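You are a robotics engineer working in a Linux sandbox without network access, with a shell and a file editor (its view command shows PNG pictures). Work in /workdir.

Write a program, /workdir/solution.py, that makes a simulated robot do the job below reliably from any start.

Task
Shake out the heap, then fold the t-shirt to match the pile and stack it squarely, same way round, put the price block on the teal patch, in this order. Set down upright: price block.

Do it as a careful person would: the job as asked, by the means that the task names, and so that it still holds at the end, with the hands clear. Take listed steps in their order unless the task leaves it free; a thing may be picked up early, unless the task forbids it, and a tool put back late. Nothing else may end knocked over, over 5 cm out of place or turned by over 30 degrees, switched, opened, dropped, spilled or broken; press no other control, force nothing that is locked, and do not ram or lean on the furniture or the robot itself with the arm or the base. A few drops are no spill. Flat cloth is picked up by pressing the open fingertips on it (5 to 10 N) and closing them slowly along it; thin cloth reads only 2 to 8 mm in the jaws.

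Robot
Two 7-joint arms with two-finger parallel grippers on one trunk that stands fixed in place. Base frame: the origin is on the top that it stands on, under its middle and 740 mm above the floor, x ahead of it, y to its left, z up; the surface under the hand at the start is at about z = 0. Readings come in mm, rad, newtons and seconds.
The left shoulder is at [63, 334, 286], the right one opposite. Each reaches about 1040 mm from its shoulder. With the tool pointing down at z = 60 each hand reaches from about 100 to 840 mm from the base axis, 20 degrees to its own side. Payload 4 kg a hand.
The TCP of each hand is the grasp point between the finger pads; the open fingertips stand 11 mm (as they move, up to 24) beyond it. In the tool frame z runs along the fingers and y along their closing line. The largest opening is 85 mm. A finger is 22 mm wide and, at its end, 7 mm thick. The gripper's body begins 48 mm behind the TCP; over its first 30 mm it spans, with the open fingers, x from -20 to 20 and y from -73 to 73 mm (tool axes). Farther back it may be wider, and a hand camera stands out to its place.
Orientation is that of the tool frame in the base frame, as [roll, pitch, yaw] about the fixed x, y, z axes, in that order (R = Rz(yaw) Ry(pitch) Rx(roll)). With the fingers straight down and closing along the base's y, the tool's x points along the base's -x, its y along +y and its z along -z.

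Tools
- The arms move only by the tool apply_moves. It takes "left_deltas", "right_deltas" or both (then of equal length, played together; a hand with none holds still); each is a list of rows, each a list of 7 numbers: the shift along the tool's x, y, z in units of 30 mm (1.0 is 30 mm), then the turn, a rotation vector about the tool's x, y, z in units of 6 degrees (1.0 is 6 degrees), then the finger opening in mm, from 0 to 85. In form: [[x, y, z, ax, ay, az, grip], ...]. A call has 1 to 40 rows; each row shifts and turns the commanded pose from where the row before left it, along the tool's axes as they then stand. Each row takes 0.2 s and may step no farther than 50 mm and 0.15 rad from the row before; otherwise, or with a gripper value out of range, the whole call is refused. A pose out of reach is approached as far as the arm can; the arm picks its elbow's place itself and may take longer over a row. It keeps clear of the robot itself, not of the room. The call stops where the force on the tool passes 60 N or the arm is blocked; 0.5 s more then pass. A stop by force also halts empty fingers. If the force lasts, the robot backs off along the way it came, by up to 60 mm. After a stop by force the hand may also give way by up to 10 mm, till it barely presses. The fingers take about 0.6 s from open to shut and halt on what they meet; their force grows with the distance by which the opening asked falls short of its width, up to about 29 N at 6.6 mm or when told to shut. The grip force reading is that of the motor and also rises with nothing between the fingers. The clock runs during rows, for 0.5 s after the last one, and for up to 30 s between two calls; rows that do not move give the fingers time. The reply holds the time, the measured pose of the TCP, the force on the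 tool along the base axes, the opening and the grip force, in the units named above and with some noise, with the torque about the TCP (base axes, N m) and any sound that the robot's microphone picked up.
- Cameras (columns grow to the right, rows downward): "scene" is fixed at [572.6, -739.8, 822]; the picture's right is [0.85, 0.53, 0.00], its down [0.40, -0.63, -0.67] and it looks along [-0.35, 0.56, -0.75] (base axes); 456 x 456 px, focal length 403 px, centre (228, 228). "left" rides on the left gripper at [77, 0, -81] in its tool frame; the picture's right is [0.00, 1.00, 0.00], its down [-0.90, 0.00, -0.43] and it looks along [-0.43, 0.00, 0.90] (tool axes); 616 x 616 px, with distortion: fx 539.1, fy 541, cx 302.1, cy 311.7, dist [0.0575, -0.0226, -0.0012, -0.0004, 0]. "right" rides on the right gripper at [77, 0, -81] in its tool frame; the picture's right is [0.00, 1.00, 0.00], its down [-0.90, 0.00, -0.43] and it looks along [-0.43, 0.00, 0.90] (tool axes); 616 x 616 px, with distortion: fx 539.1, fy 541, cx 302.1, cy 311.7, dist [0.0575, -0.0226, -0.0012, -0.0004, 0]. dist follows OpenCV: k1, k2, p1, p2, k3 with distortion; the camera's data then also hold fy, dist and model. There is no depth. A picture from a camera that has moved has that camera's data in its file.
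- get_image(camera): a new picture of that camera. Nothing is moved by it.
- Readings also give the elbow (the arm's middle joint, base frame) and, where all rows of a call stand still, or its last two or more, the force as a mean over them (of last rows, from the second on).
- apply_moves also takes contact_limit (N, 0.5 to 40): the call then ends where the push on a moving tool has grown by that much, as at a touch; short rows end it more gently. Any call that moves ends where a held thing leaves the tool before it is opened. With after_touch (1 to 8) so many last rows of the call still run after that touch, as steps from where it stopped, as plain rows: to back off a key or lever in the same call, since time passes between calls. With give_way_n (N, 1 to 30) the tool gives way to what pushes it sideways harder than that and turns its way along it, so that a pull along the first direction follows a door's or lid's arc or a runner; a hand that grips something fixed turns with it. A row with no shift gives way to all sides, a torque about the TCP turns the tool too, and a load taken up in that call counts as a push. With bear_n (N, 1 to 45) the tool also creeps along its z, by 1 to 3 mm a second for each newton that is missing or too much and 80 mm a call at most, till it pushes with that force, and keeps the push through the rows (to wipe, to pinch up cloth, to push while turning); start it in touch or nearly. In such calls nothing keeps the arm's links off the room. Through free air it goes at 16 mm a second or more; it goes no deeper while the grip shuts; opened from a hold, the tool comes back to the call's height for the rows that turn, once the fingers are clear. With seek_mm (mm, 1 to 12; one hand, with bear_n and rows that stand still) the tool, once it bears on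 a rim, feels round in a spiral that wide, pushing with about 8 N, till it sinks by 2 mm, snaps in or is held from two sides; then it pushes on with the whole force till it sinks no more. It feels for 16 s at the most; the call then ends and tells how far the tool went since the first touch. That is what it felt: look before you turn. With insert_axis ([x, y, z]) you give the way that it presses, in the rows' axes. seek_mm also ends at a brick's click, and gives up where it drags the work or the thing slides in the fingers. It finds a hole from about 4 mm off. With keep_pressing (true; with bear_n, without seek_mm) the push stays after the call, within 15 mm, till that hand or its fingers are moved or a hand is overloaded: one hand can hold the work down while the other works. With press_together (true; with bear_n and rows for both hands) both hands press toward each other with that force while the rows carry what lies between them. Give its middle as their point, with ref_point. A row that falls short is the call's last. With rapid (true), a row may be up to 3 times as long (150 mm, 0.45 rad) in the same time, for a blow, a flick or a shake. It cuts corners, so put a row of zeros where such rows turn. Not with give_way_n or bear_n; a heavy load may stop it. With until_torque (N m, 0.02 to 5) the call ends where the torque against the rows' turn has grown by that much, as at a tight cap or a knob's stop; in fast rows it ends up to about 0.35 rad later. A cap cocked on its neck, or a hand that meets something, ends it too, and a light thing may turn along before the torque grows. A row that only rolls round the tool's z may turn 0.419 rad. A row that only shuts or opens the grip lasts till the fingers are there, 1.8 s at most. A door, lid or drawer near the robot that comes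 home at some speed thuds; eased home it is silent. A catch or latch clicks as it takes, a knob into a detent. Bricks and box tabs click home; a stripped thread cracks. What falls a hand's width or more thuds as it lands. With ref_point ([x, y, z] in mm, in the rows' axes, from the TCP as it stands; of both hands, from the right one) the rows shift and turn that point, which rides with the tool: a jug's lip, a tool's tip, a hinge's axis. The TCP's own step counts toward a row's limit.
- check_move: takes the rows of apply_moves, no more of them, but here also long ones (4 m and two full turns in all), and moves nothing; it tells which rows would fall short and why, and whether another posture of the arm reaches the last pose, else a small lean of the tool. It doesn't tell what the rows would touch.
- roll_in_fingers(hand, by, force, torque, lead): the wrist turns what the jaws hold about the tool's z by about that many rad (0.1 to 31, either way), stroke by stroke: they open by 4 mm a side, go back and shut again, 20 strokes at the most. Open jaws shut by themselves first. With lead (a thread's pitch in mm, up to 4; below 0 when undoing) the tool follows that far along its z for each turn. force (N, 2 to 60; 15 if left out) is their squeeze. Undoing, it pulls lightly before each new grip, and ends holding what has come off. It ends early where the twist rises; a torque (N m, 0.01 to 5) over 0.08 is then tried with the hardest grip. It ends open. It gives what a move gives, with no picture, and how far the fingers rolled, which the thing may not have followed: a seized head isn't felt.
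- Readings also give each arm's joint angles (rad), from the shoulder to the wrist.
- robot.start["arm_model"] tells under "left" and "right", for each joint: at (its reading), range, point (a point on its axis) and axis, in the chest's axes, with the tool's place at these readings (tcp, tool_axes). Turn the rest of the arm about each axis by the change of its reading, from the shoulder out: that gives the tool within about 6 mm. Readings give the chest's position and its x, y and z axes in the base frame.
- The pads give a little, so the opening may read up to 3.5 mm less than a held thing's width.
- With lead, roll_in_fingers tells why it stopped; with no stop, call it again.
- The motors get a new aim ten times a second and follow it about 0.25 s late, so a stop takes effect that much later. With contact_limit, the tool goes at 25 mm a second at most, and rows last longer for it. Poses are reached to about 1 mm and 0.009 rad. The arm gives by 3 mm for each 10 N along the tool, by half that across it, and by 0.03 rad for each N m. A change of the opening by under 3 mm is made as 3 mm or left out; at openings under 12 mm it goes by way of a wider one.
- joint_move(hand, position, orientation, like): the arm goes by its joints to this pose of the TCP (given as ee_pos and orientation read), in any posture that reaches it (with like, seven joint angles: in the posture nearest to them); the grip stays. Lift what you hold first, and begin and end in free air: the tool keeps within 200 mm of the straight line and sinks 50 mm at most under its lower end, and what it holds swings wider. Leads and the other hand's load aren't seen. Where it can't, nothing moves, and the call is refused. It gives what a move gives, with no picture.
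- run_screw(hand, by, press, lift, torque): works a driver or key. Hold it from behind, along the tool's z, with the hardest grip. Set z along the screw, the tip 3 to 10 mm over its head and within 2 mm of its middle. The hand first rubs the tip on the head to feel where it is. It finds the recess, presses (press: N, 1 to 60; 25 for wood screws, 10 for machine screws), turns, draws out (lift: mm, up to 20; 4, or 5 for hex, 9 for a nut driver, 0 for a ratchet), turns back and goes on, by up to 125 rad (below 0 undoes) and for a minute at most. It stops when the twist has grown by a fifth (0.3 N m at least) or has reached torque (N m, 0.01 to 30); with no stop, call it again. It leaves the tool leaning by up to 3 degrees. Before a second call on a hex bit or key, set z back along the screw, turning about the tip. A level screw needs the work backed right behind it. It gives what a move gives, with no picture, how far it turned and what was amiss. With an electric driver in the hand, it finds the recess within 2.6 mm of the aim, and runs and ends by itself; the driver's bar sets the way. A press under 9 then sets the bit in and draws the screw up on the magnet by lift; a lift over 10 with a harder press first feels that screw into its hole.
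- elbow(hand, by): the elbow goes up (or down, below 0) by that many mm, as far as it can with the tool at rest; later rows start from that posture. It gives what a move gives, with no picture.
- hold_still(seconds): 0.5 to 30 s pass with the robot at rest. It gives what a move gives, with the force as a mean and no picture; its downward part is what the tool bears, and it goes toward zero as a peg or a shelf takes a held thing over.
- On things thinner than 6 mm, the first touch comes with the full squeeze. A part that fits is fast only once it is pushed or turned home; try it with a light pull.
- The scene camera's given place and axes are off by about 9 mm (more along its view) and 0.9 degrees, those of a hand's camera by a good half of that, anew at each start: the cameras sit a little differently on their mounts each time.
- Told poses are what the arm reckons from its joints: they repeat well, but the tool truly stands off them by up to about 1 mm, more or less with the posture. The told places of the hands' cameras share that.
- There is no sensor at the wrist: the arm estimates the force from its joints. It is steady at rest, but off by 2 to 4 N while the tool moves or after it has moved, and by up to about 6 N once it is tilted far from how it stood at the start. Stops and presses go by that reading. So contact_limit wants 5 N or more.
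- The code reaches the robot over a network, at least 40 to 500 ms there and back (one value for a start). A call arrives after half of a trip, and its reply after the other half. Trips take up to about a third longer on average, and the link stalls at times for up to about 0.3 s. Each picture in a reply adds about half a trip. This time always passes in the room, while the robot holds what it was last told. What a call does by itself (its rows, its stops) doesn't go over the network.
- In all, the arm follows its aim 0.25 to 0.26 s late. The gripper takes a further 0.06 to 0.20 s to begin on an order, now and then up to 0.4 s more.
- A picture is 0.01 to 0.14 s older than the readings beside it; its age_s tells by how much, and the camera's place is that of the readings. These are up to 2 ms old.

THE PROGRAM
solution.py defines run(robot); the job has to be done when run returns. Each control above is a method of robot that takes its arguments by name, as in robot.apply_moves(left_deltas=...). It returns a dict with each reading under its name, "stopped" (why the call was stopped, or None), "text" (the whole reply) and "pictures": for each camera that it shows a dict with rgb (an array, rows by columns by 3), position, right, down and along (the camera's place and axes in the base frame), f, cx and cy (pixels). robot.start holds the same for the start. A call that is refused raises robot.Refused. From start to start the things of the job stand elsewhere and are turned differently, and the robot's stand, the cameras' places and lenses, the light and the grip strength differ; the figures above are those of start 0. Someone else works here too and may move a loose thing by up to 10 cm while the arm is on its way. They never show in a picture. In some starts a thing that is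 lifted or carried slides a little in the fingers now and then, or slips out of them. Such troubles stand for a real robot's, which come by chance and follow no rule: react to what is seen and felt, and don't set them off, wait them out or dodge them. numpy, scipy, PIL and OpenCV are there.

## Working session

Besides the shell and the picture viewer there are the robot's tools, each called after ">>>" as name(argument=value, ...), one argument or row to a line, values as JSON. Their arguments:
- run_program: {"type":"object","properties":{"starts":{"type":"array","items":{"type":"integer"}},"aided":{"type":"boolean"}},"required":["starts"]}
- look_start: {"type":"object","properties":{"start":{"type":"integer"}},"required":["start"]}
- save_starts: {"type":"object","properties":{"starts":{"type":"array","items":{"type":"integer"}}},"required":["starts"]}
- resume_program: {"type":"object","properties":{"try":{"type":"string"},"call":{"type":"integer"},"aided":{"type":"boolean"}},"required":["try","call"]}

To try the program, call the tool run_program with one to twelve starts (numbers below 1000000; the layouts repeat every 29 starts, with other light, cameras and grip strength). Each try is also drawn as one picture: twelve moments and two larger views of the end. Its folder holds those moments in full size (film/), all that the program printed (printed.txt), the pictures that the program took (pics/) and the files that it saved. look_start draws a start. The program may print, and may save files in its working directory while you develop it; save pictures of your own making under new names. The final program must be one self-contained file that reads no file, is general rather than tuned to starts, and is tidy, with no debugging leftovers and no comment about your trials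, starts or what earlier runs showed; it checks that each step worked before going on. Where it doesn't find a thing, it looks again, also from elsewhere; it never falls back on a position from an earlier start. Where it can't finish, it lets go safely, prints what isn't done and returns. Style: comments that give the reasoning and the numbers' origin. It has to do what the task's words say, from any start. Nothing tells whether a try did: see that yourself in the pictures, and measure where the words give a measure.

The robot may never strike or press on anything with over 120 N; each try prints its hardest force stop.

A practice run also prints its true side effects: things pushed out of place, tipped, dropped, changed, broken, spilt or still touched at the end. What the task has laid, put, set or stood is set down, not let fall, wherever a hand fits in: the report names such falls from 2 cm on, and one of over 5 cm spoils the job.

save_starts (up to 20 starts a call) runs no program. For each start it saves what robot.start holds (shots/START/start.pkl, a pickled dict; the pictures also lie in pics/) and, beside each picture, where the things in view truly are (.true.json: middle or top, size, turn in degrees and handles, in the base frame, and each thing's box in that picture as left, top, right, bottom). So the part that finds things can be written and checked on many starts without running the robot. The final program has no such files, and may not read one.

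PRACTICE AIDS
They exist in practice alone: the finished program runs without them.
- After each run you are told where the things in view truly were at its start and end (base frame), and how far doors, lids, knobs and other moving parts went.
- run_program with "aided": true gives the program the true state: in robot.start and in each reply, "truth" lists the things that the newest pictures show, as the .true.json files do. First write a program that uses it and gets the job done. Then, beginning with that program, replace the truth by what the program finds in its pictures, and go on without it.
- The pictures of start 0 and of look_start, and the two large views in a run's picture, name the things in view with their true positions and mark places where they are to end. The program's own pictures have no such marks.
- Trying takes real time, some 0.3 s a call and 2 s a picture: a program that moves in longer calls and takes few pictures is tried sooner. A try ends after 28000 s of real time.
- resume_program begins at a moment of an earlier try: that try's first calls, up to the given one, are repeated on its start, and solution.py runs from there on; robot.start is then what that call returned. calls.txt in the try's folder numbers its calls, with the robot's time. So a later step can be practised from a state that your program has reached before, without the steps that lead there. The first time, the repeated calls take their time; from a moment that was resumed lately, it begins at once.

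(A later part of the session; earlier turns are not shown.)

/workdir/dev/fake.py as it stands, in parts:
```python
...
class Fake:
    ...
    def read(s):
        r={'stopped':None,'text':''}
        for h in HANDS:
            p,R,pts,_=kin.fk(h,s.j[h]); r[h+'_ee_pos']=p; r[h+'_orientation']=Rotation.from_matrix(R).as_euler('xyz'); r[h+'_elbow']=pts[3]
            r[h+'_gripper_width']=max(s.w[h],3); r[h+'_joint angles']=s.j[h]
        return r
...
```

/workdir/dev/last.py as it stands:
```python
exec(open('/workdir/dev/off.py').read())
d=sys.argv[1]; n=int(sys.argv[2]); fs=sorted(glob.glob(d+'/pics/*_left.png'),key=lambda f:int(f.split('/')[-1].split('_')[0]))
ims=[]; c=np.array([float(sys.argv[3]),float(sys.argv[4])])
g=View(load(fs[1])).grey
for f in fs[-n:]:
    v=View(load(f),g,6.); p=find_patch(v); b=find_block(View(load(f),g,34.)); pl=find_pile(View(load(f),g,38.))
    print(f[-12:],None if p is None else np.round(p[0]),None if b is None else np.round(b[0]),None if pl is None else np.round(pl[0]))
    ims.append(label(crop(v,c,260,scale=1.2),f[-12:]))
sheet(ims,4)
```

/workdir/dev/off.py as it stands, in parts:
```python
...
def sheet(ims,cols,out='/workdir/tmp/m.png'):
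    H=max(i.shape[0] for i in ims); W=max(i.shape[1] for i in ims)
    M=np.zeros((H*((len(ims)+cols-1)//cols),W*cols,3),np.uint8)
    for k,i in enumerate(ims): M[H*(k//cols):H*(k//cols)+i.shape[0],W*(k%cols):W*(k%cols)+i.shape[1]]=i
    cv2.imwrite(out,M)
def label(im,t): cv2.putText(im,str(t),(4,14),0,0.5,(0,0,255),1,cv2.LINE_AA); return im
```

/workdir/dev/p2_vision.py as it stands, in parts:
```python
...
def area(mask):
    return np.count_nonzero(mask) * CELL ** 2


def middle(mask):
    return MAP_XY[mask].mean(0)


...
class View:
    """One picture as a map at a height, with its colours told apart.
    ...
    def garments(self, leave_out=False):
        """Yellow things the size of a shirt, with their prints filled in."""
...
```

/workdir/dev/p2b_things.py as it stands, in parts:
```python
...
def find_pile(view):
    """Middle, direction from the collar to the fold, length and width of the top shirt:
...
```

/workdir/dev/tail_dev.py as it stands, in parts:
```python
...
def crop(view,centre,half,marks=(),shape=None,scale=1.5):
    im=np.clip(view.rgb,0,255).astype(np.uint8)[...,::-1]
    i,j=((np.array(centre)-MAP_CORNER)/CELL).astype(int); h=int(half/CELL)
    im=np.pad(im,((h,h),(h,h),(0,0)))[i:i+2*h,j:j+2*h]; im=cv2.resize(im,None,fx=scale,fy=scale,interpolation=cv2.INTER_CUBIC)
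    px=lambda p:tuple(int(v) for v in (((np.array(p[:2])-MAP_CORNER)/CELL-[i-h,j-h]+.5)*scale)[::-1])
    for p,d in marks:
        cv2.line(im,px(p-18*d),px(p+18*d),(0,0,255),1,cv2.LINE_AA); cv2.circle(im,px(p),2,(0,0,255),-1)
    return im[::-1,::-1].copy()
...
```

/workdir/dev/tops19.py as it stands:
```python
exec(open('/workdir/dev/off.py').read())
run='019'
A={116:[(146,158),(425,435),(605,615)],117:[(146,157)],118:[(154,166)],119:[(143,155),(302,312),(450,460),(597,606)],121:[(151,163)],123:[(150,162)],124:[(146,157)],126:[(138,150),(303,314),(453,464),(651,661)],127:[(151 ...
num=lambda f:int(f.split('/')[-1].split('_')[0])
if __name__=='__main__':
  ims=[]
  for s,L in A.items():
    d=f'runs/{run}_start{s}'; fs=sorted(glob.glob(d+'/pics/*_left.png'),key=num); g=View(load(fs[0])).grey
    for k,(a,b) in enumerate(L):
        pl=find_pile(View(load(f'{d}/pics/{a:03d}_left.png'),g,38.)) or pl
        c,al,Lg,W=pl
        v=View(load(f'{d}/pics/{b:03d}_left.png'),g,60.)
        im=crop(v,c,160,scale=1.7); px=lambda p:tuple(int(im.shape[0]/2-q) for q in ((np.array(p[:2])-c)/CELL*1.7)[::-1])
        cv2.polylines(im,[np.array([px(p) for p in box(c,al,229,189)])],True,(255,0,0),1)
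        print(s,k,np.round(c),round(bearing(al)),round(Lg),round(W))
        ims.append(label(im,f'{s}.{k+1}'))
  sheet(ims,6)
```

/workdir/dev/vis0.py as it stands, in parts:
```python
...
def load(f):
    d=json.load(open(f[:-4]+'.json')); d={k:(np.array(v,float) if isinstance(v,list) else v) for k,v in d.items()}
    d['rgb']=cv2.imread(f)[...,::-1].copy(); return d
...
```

View /workdir/tmp/m.png

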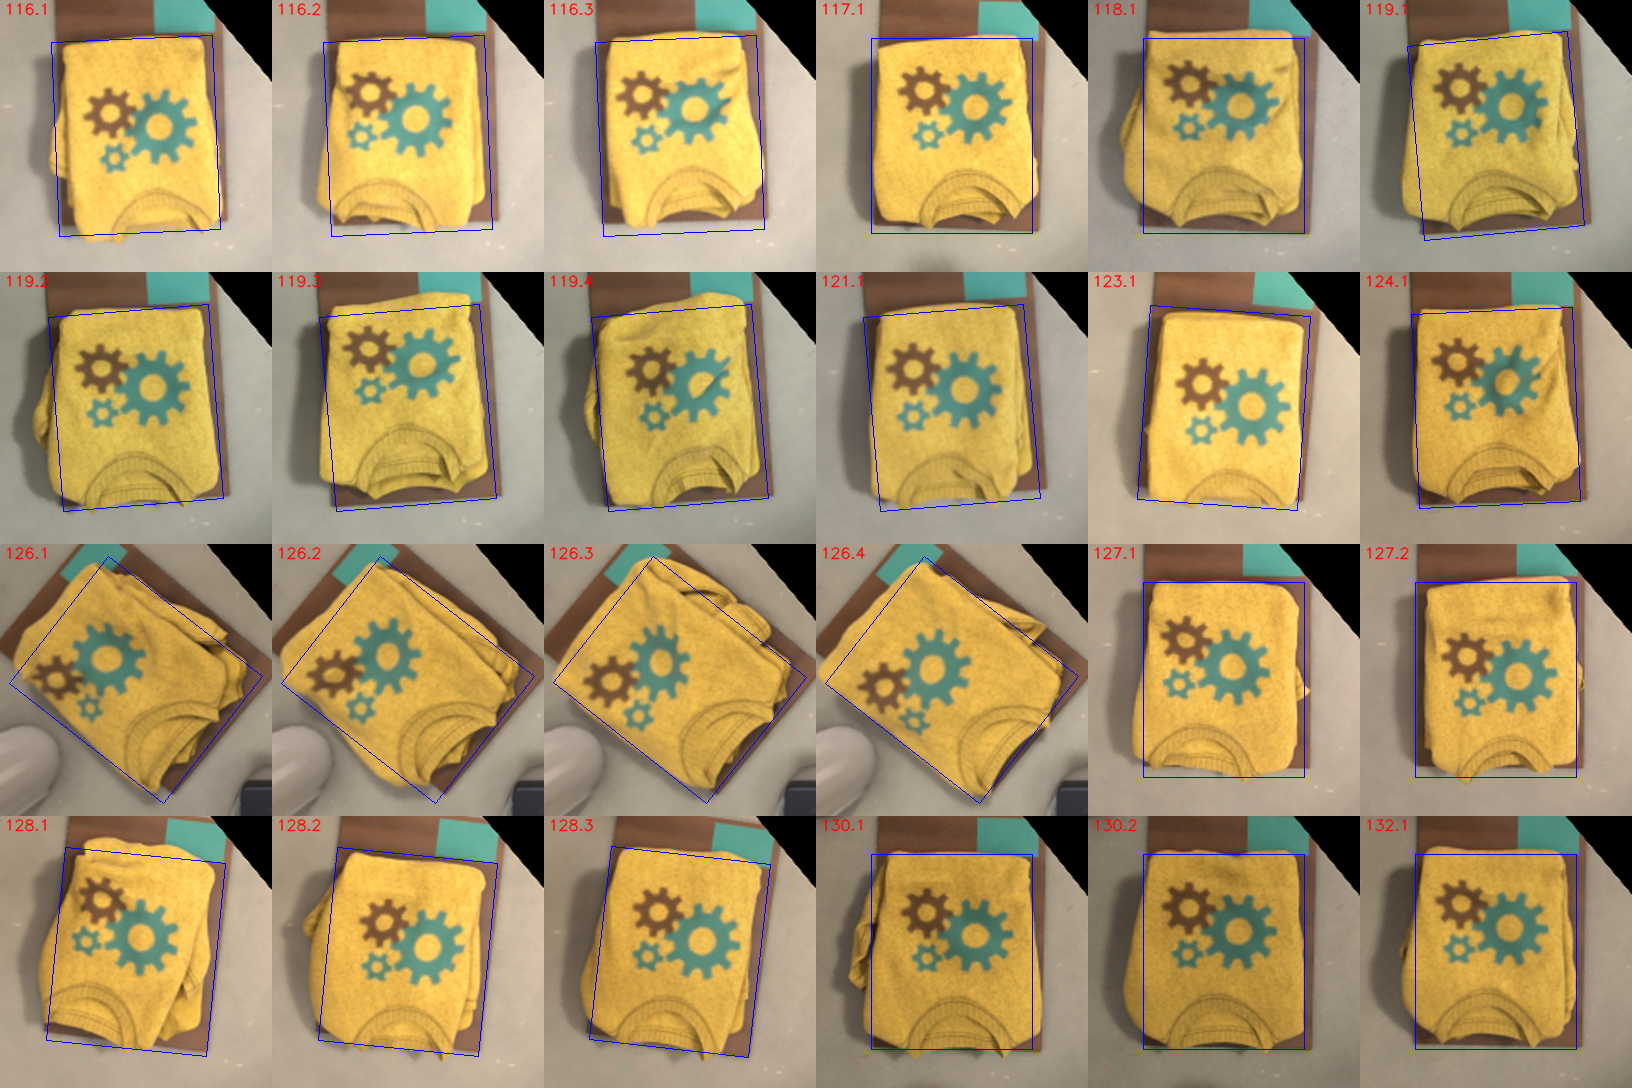

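```bash
cd /workdir; cat > dev/steps19.py <<'E'
import sys
__name__='x'
exec(open('/workdir/dev/tops19.py').read())
ims=[]
for tag in sys.argv[1:]:
    s,k=map(int,tag.split('.')); a,b=A[s][k-1]; d=f'runs/019_start{s}'
    rs=sorted(glob.glob(d+'/pics/*_right.png'),key=num); g=View(load(rs[1])).grey
    rs=[f for f in rs if num(f)<a][-7:]
    row=[]
    for f in rs:
        v=View(load(f),g); sh=[x for x in v.garments() if area(x)>25000]
        # the loose shirt: nearest to the picture's aim
        p=v.picture; aim=p['position'][:2]-p['along'][:2]*p['position'][2]/p['along'][2]
        sh=min(sh,key=lambda x:middle(x)[1]) if sh else None
        if sh is None: continue
        row.append((f,v,sh))
    # keep from the last open view on
    i=max(i for i,(f,v,sh) in enumerate(row) if area(sh)>115000)
    row=row[i:]; c=middle(row[0][2])
    row=[row[0],row[1],row[-3] if len(row)>4 else row[-2],row[-2] if len(row)>4 else row[-1]] if 0 else row
    r=[label(crop(v,c,270,scale=1.0)[:,(0 if j==0 else 50):(270 if j==0 else 220)].copy(),f'{tag} {num(f)}') for j,(f,v,sh) in enumerate(row)]
    pl=find_pile(View(load(f'{d}/pics/{a:03d}_left.png'),None,38.))
    r.append(crop(View(load(f'{d}/pics/{b:03d}_left.png'),None,60.),pl[0],270,scale=1.0)[:,50:220])
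    ims.append(np.hstack(r))
W=max(i.shape[1] for i in ims); 
sheet(ims,2 if W<1000 else 1)
E
python3 dev/steps19.py 116.1 118.1 119.2 130.1 127.1 128.2
```

```text
(no output)
```

View /workdir/tmp/m.png

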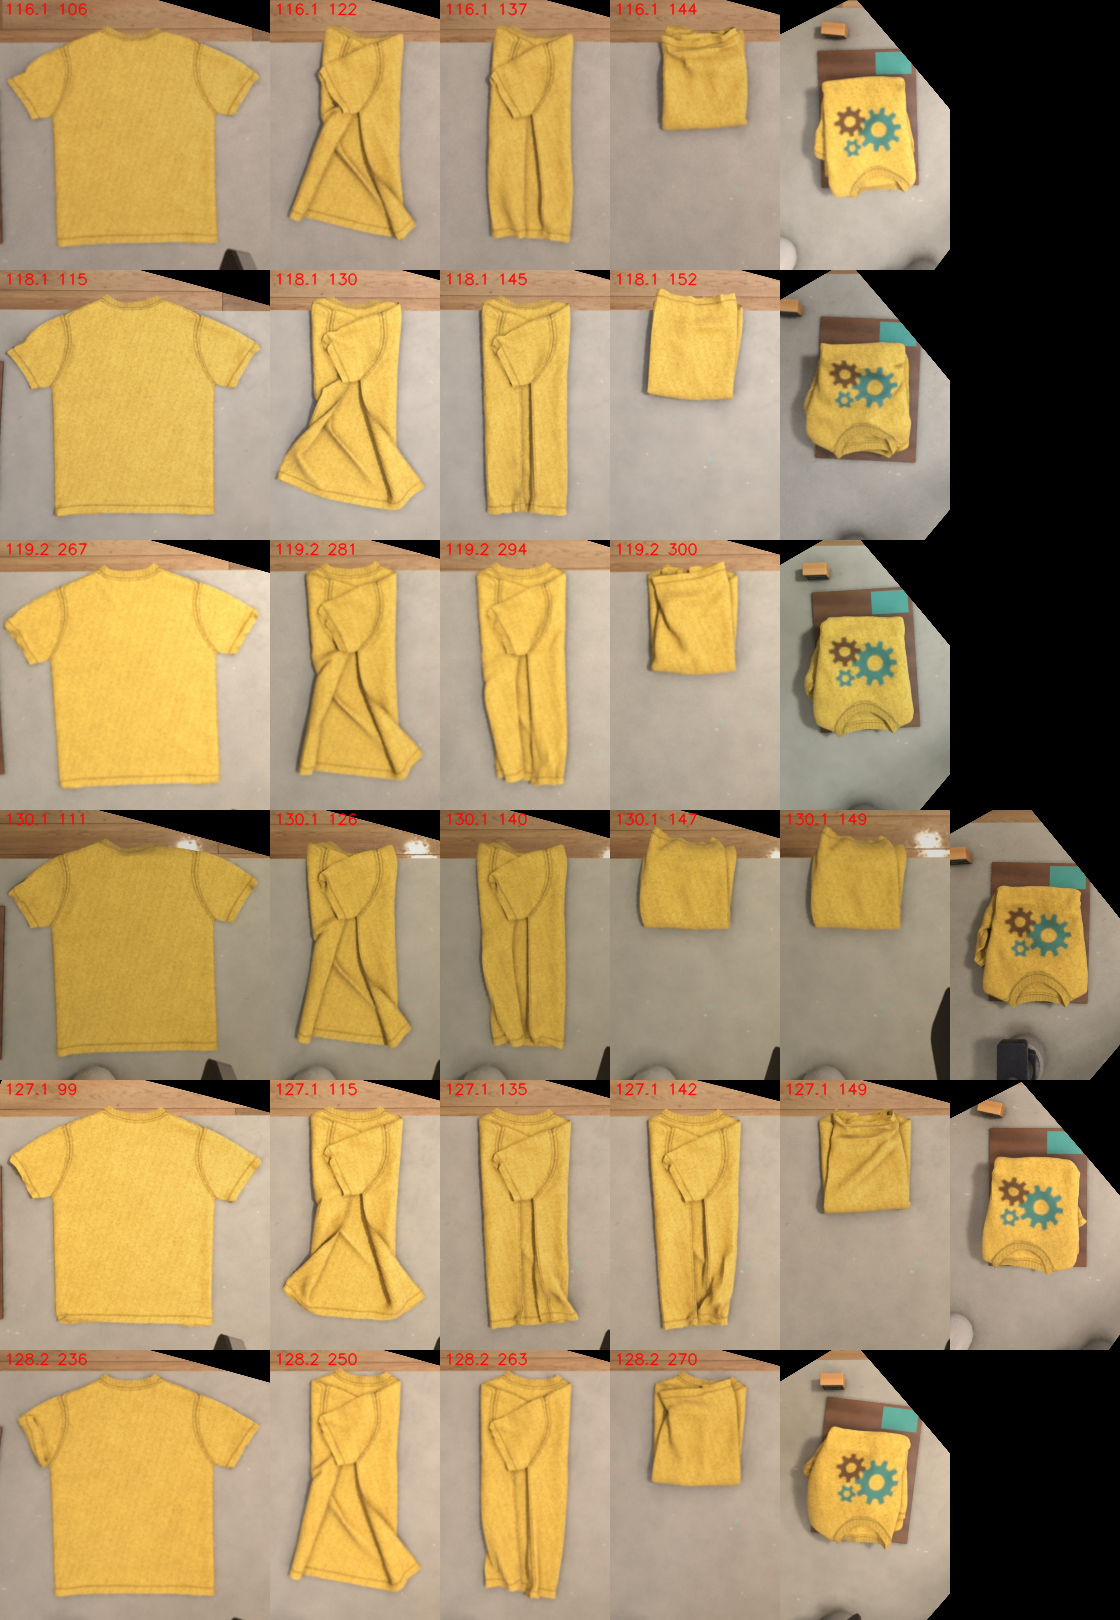

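```bash
cd /workdir; cat > dev/seq19.py <<'E'
import sys
__name__='x'
exec(open('/workdir/dev/tops19.py').read())
ims=[]
for tag in sys.argv[2:]:
    s,k=map(int,tag.split('.')); a,b=A[s][k-1]; lo=A[s][k-2][1] if k>1 else 45; d=f'runs/019_start{s}'
    rs=sorted(glob.glob(d+'/pics/*_right.png'),key=num); g=View(load(rs[1])).grey
    pl=find_pile(View(load(f'{d}/pics/{a:03d}_left.png'),None,38.))
    c=np.array([pl[0][0]+30,pl[0][1]-390]) if s!=126 else np.array([450,-220])
    for f in [f for f in rs if lo<num(f)<a][:-3]:
        ims.append(label(crop(View(load(f),g),c,330,scale=0.48),f'{tag} {num(f)}'))
    while len(ims)%int(sys.argv[1]): ims.append(np.zeros_like(ims[0]))
sheet(ims,int(sys.argv[1]))
E
python3 dev/seq19.py 10 116.2 116.3 119.2 119.3 119.4
```

```text
(no output)
```

View /workdir/tmp/m.png

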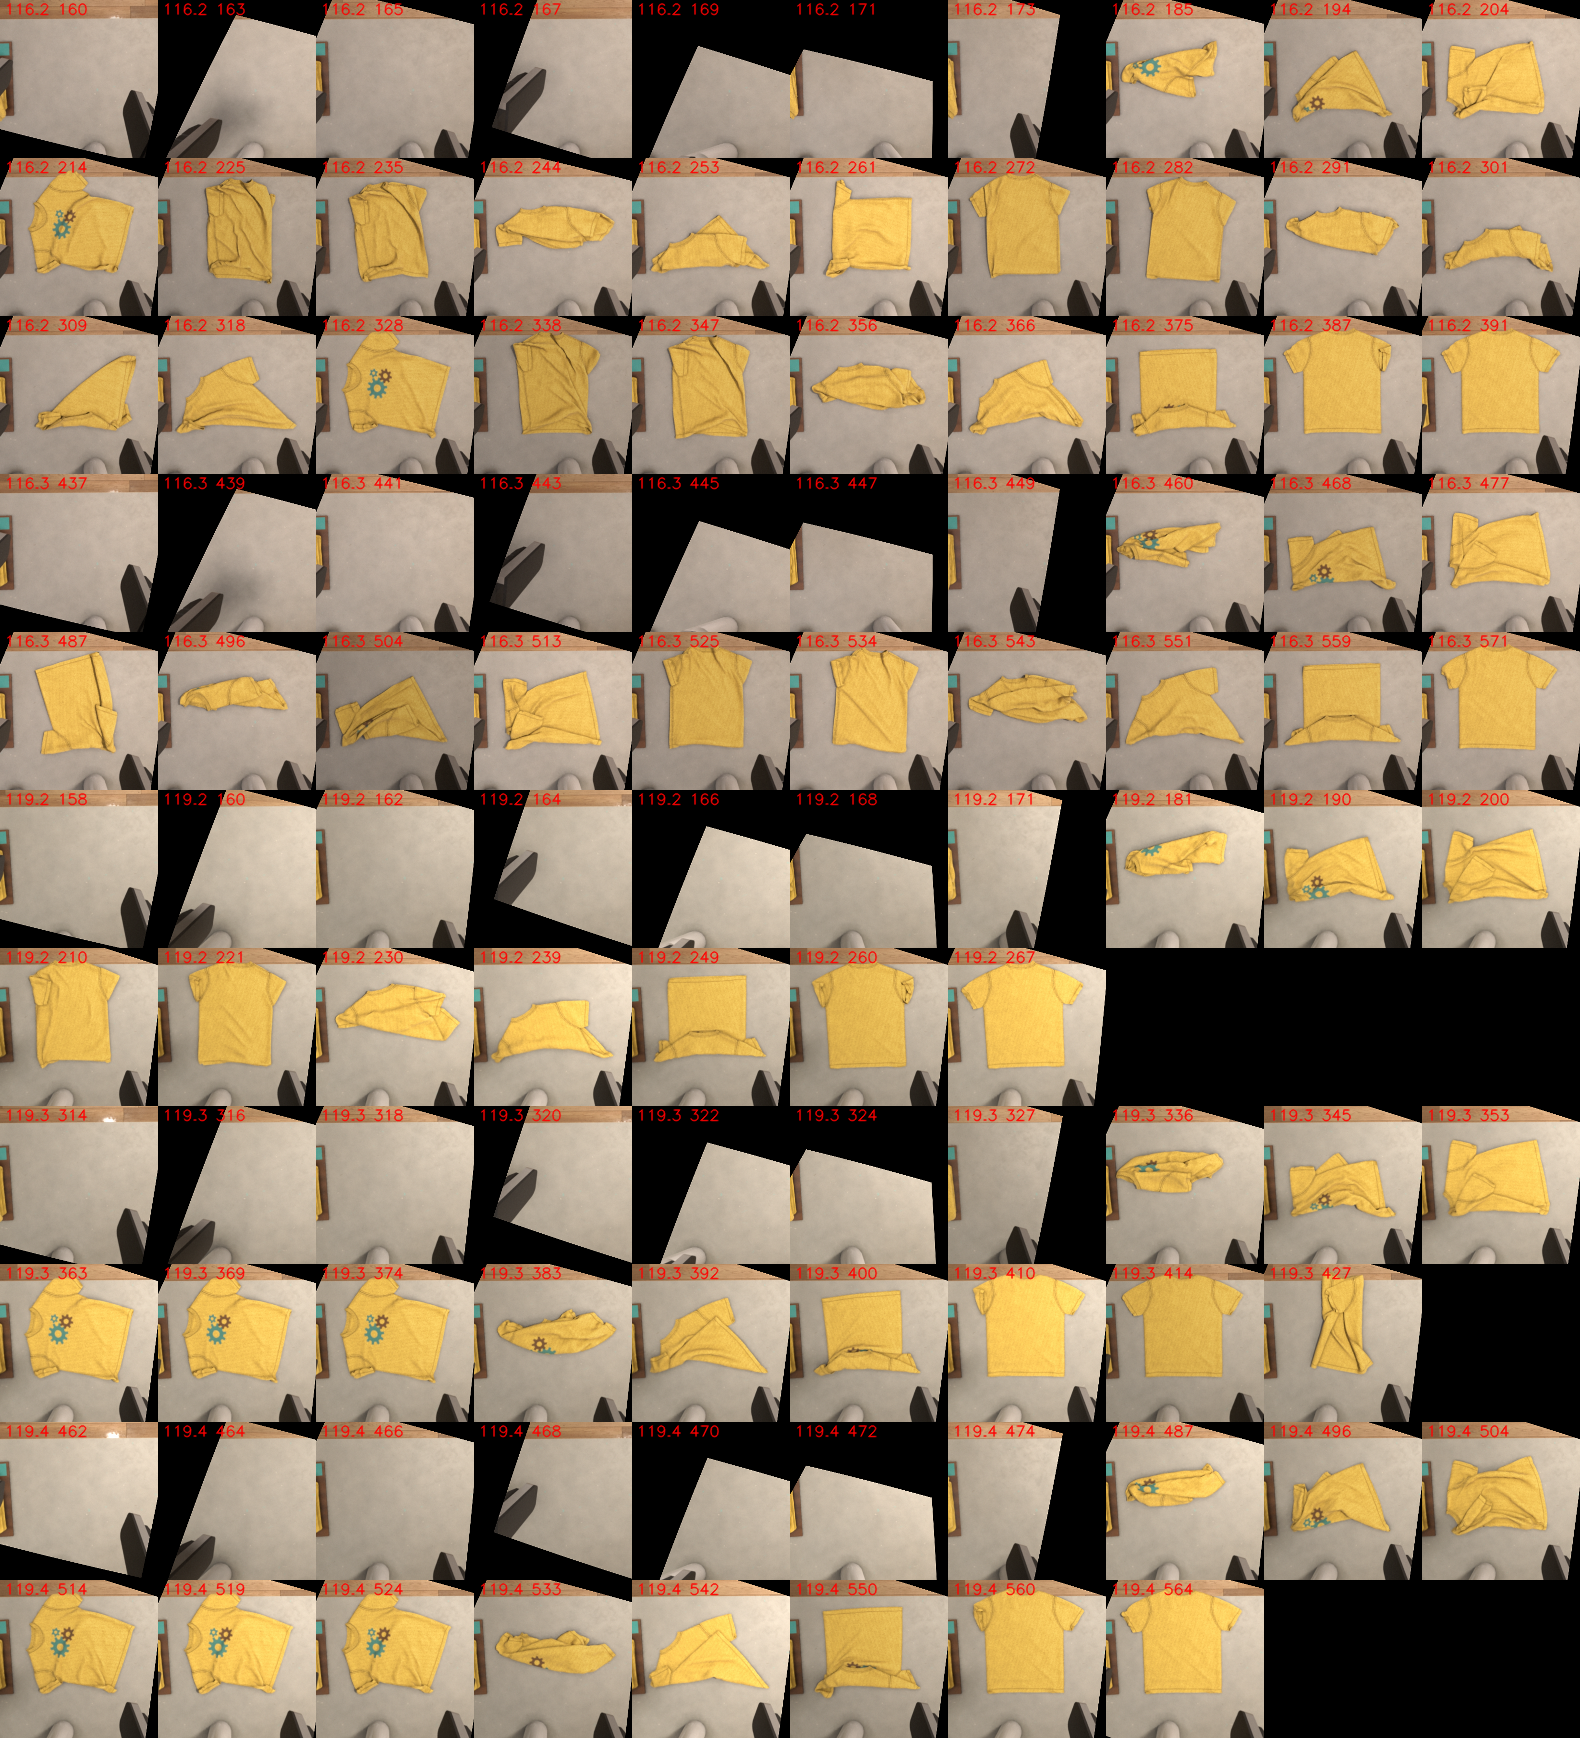

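```bash
cd /workdir; sed -i 's/for f in \[f for f in rs if lo<num(f)<a\]\[:-3\]:/for f in [f for f in rs if lo<num(f)<a][(7 if k>1 else 0):-3][(0 if k>1 else 3):]:/' dev/seq19.py; python3 dev/seq19.py 11 126.2 126.3 126.4 127.2 128.2 128.3 130.2; cp tmp/m.png tmp/m2.png; python3 dev/seq19.py 9 116.1 117.1 118.1 119.1 121.1 123.1 124.1 126.1 127.1 128.1 130.1 132.1
```

```text
(no output)
```

View /workdir/tmp/m2.png

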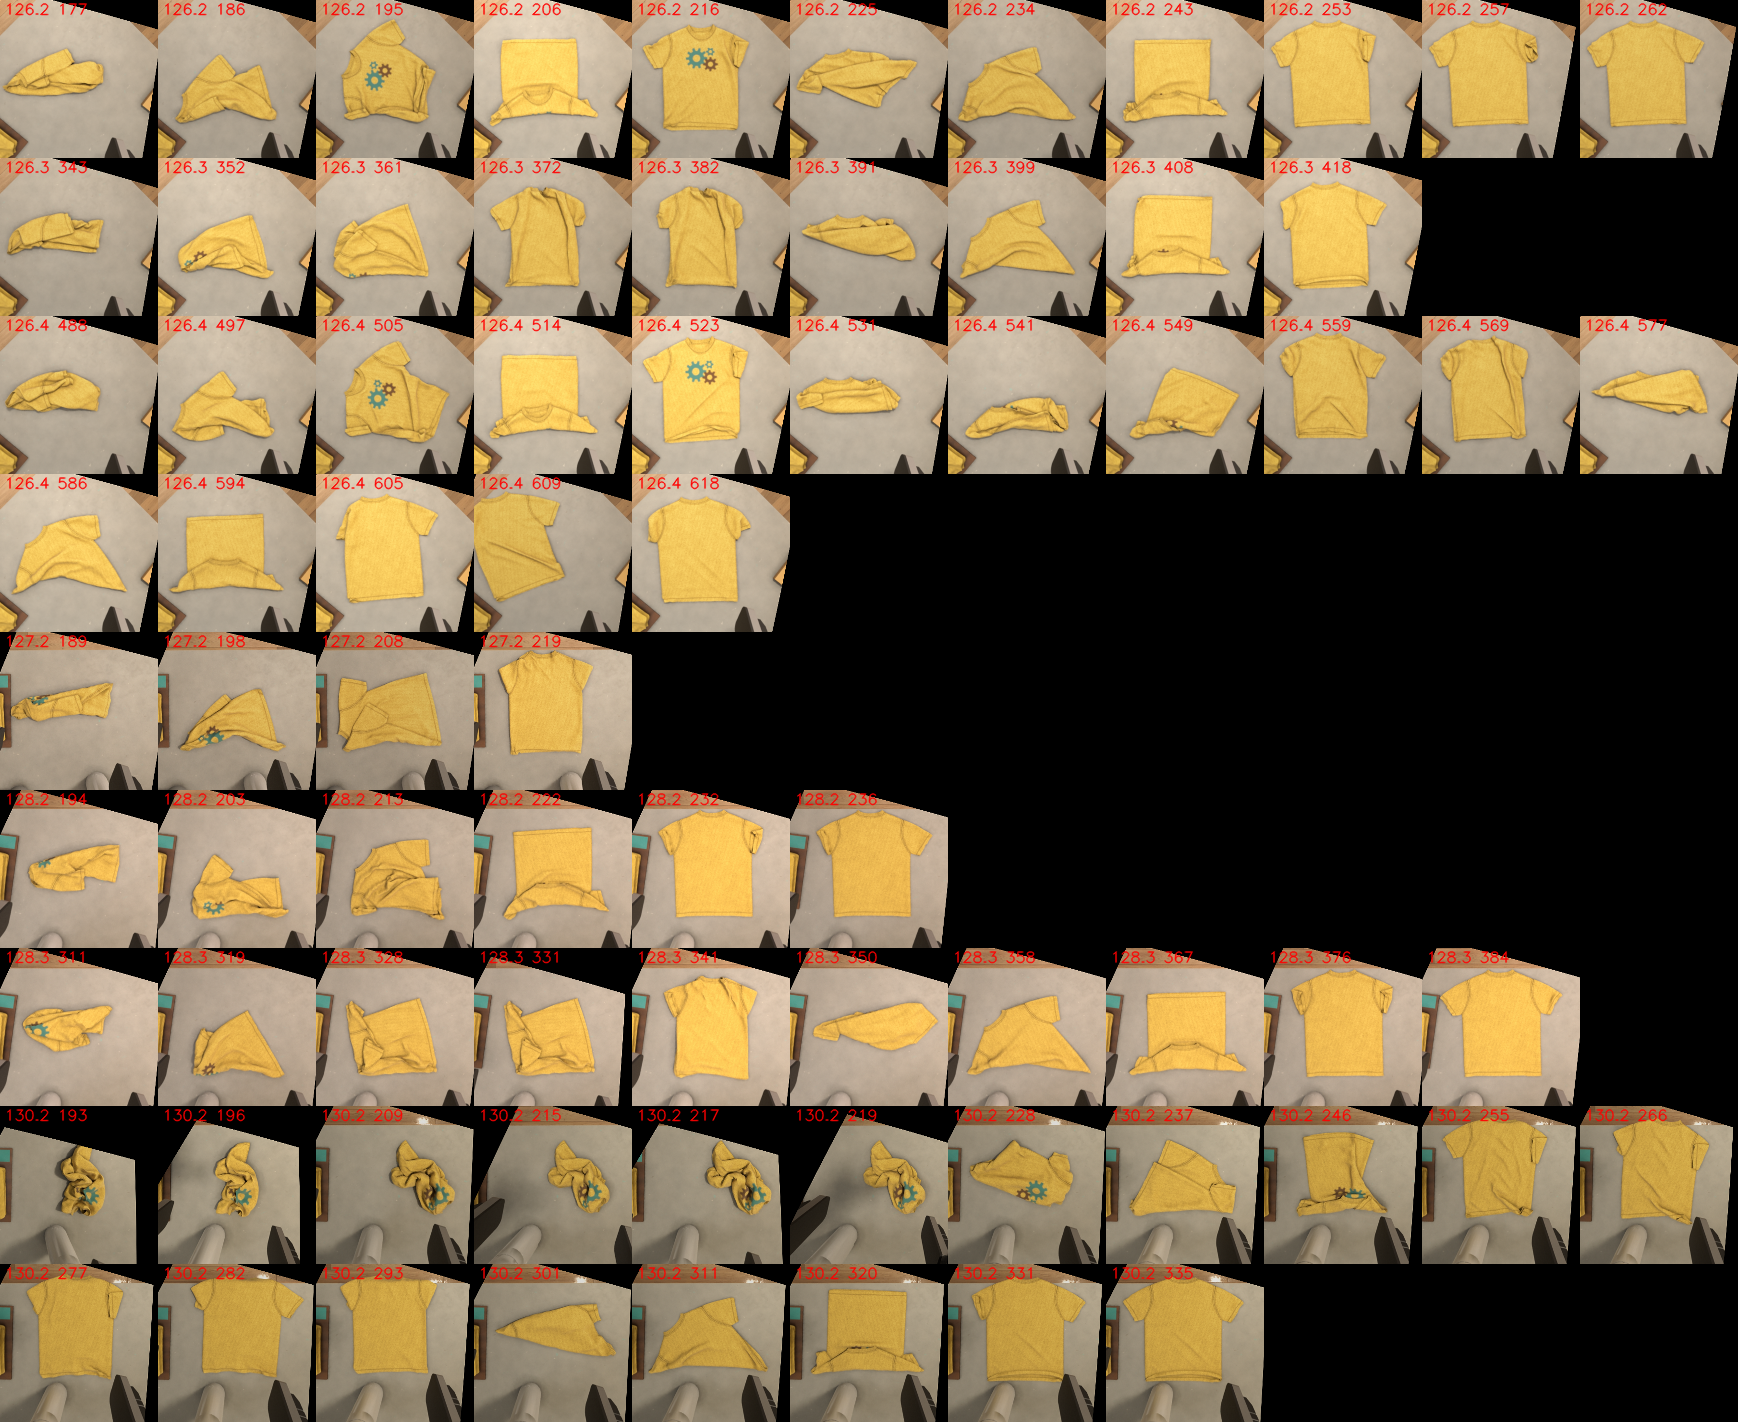

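View /workdir/tmp/m.png

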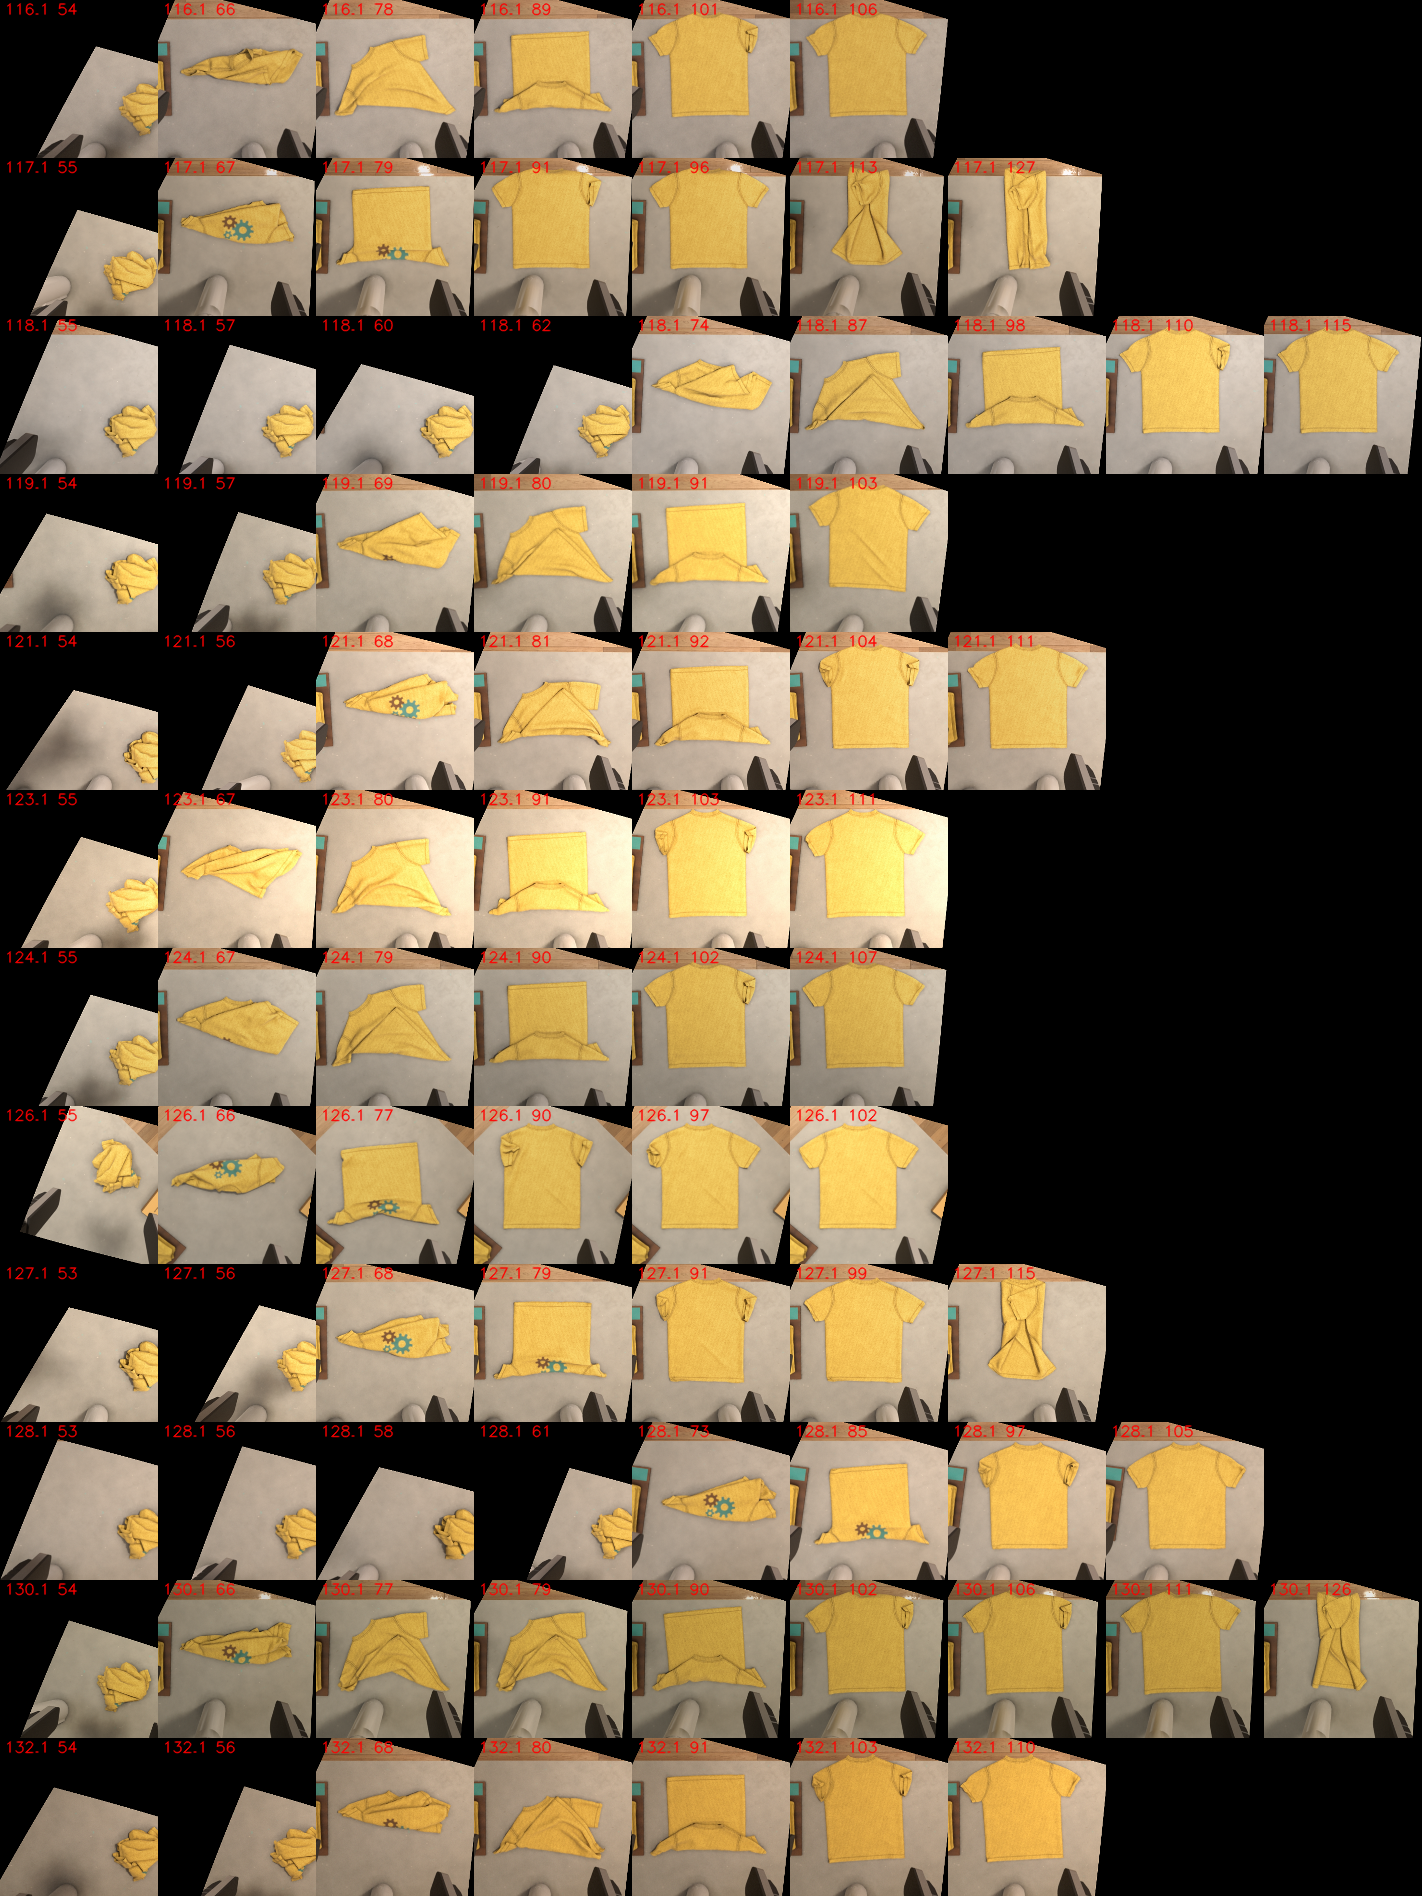

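```bash
cd /workdir; python3 dev/last.py runs/019_start132 8 440 30; cp tmp/m.png tmp/m2.png; python3 dev/last.py runs/019_start128 12 440 -30 ; sed -n 140,200p runs/019_start130/calls.txt | tr '\n' ';'; ls runs/019_start130/film; head -5 runs/019_start130/calls.txt
```

```text
028_left.png [506. -47.] None [356.  13.]
148_left.png None [570. 125.] [360.   9.]
160_left.png None [569. 126.] None
162_left.png [508. -58.] [570. 124.] None
165_left.png [510. -56.] [570. 128.] None
167_left.png None [567. 128.] None
175_left.png None [508. -57.] None
178_left.png None [506. -58.] None
032_left.png [ 482. -140.] None [344. -62.]
144_left.png None [562.   7.] [344. -60.]
169_left.png None [562.   7.] None
272_left.png None [562.   7.] [344. -60.]
282_left.png None [562.   7.] None
418_left.png None [562.   7.] [348. -66.]
427_left.png None [562.   7.] None
429_left.png [ 487. -150.] [565.   3.] None
431_left.png [ 489. -148.] [566.   9.] None
434_left.png None [568.   9.] None
443_left.png None [ 487. -151.] None
445_left.png None [ 488. -152.] None
140 409.2 s elbow;141 409.4 s get_image;142 413.7 s apply_moves;143 415.9 s elbow;144 417.5 s apply_moves;145 426.0 s apply_moves;146 432.0 s apply_moves;147 433.8 s apply_moves;148 435.2 s apply_moves;149 436.3 s elbow;150 441.2 s apply_moves;151 444.1 s apply_moves;152 448.1 s apply_moves;153 450.5 s elbow;154 450.7 s get_image;155 452.9 s apply_moves;156 453.0 s get_image;157 455.4 s apply_moves;158 456.4 s elbow;159 456.6 s get_image;160 460.3 s apply_moves;161 461.2 s elbow;162 462.9 s apply_moves;163 466.0 s apply_moves;164 469.8 s apply_moves;165 471.2 s apply_moves;166 472.2 s elbow;167 473.1 s apply_moves;168 475.4 s apply_moves;169 478.2 s apply_moves;170 480.9 s elbow;171 481.1 s get_image;172 483.0 s apply_moves;173 483.9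 s apply_moves;174 484.7 s apply_moves;175 490.4 s joint_move;176 490.6 s get_image;177 493.4 s apply_moves;178 493.6 s get_image;179 496.4 s apply_moves;180 496.5 s get_image;181 502.0 s apply_moves;182 503.6 s apply_moves;183 507.1 s apply_moves;184 510.9 s apply_moves;185 513.2 s apply_moves;186 519.4 s apply_moves;187 523.9 s apply_moves;188 524.1 s get_image;189 528.6 s apply_moves;190 530.3 s apply_moves;191 537.6 s apply_moves;192 540.7 s apply_moves;193 543.2 s apply_moves;194 551.4 s apply_moves;195 555.9 s apply_moves;196 556.1 s get_image;197 560.7 s apply_moves;198 562.5 s apply_moves;199 574.4 s apply_moves;200 578.3 s apply_moves;00_0s.png
01_39s.png
02_64s.png
03_107s.png
04_188s.png
05_261s.png
06_327s.png
07_460s.png
08_648s.png
09_848s.png
10_945s.png
11_1094s.png
1 7.5 s joint_move
2 7.7 s get_image
3 14.4 s joint_move
4 16.9 s apply_moves
5 17.1 s get_image
```

View /workdir/tmp/m2.png

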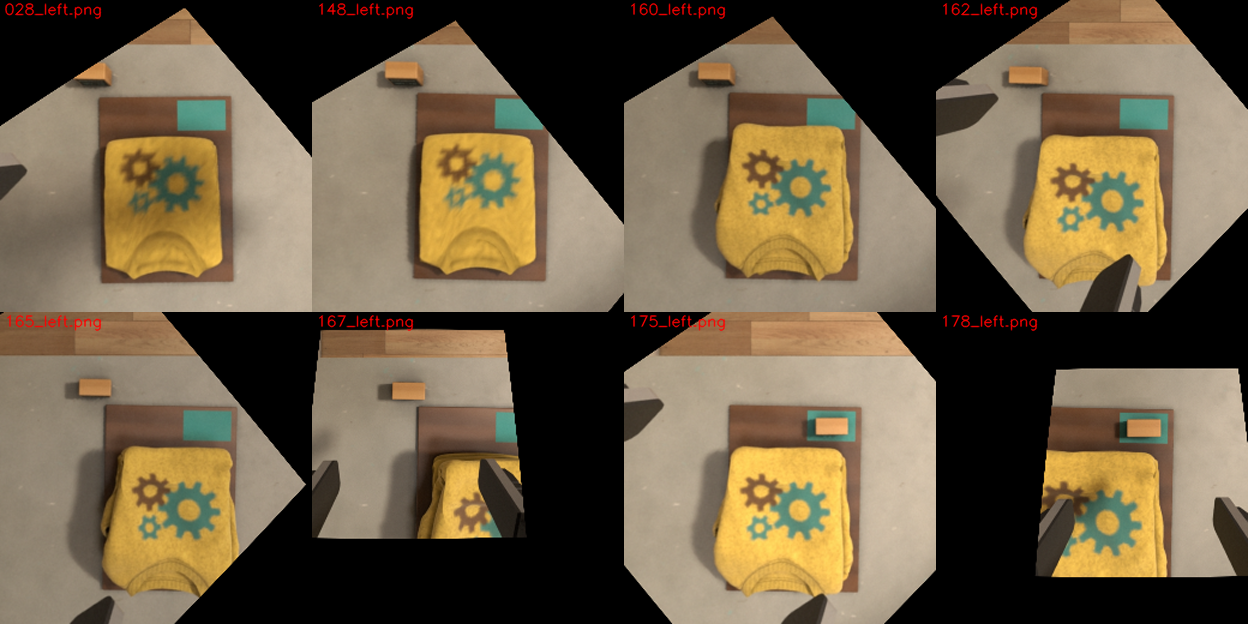

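```bash
cd /workdir; python3 dev/steps19.py 126.1 126.2 126.3 126.4; ls -d runs/*start10; ls runs/019_start126/film; python3 dev/tops.py 018 | cut -c1-200; python3 dev/steps19.py 126.1 126.2 126.3 126.4
```

```text
runs/003_start10
runs/008_start10
runs/009_start10
runs/017_start10
00_0s.png
01_63s.png
02_119s.png
03_209s.png
04_337s.png
05_535s.png
06_755s.png
07_996s.png
08_1237s.png
09_1529s.png
10_1890s.png
11_2248s.png
4 perr [4, 0] 0 cen [18, -6] corn [[114, -83], [106, 75], [-99, 67], [-91, -100]] neck [-101, -31] vis [-112, 125, -99, 91] print [-14, -7] 4
6 perr [4, 1] 1 cen [18, 7] corn [[118, 71], [-82, 105], [-113, -54], [118, -76]] neck [-103, -1] vis [-109, 125, -88, 106] print [-16, 2] -3
9 perr [2, -1] 0 cen [5, 1] corn [[108, -82], [102, 74], [-106, 98], [-118, -79]] neck [-118, -9] vis [-122, 116, -106, 100] print [-28, -1] -2
13 perr [2, -1] 0 cen [11, -4] corn [[114, -85], [101, 80], [-111, 72], [-111, -94]] neck [-118, -25] vis [-120, 119, -101, 97] print [-26, -10] 3
15 perr [1, 1] 2 cen [8, 8] corn [[112, 75], [-107, 103], [-113, -75], [111, -71]] neck [-120, 15] vis [-124, 116, -88, 106] print [-30, 10] -4
18 perr [2, 2] 1 cen [15, 5] corn [[114, -84], [112, 82], [-93, 105], [-101, -84]] neck [-108, 6] vis [-115, 127, -90, 113] print [-18, 9] -3
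19 perr [3, 0] 0 cen [46, -5] corn [[131, -86], [132, 74], [-61, 80], [-58, -97]] neck [-67, -10] vis [-99, 139, -97, 89] print [19, -5] -1
20 perr [2, 0] 1 cen [20, 0] corn [[116, -83], [118, 75], [-99, 81], [-95, -91]] neck [-106, 0] vis [-113, 125, -94, 98] print [-16, 4] -3
21 perr [4, -1] 1 cen [17, -1] corn [[119, 69], [-66, 108], [-94, -93], [103, -86]] neck [-102, 5] vis [-111, 124, -95, 104] print [-12, 6] -5
23 perr [2, 0] 0 cen [14, 0] corn [[119, -78], [110, 71], [-101, 88], [-102, -90]] neck [-109, -21] vis [-118, 121, -93, 99] print [-17, -8] 2
25 perr [3, -2] 1 cen [8, -2] corn [[95, -87], [103, 78], [-101, 93], [-118, -84]] neck [-118, 6] vis [-122, 111, -98, 91] print [-30, 4] -7
28 perr [3, 0] 1 cen [9, 4] corn [[105, 84], [-122, 87], [-118, -80], [105, -80]] neck [-120, 18] vis [-116, 119, -93, 93] print [-40, 16] -4
```

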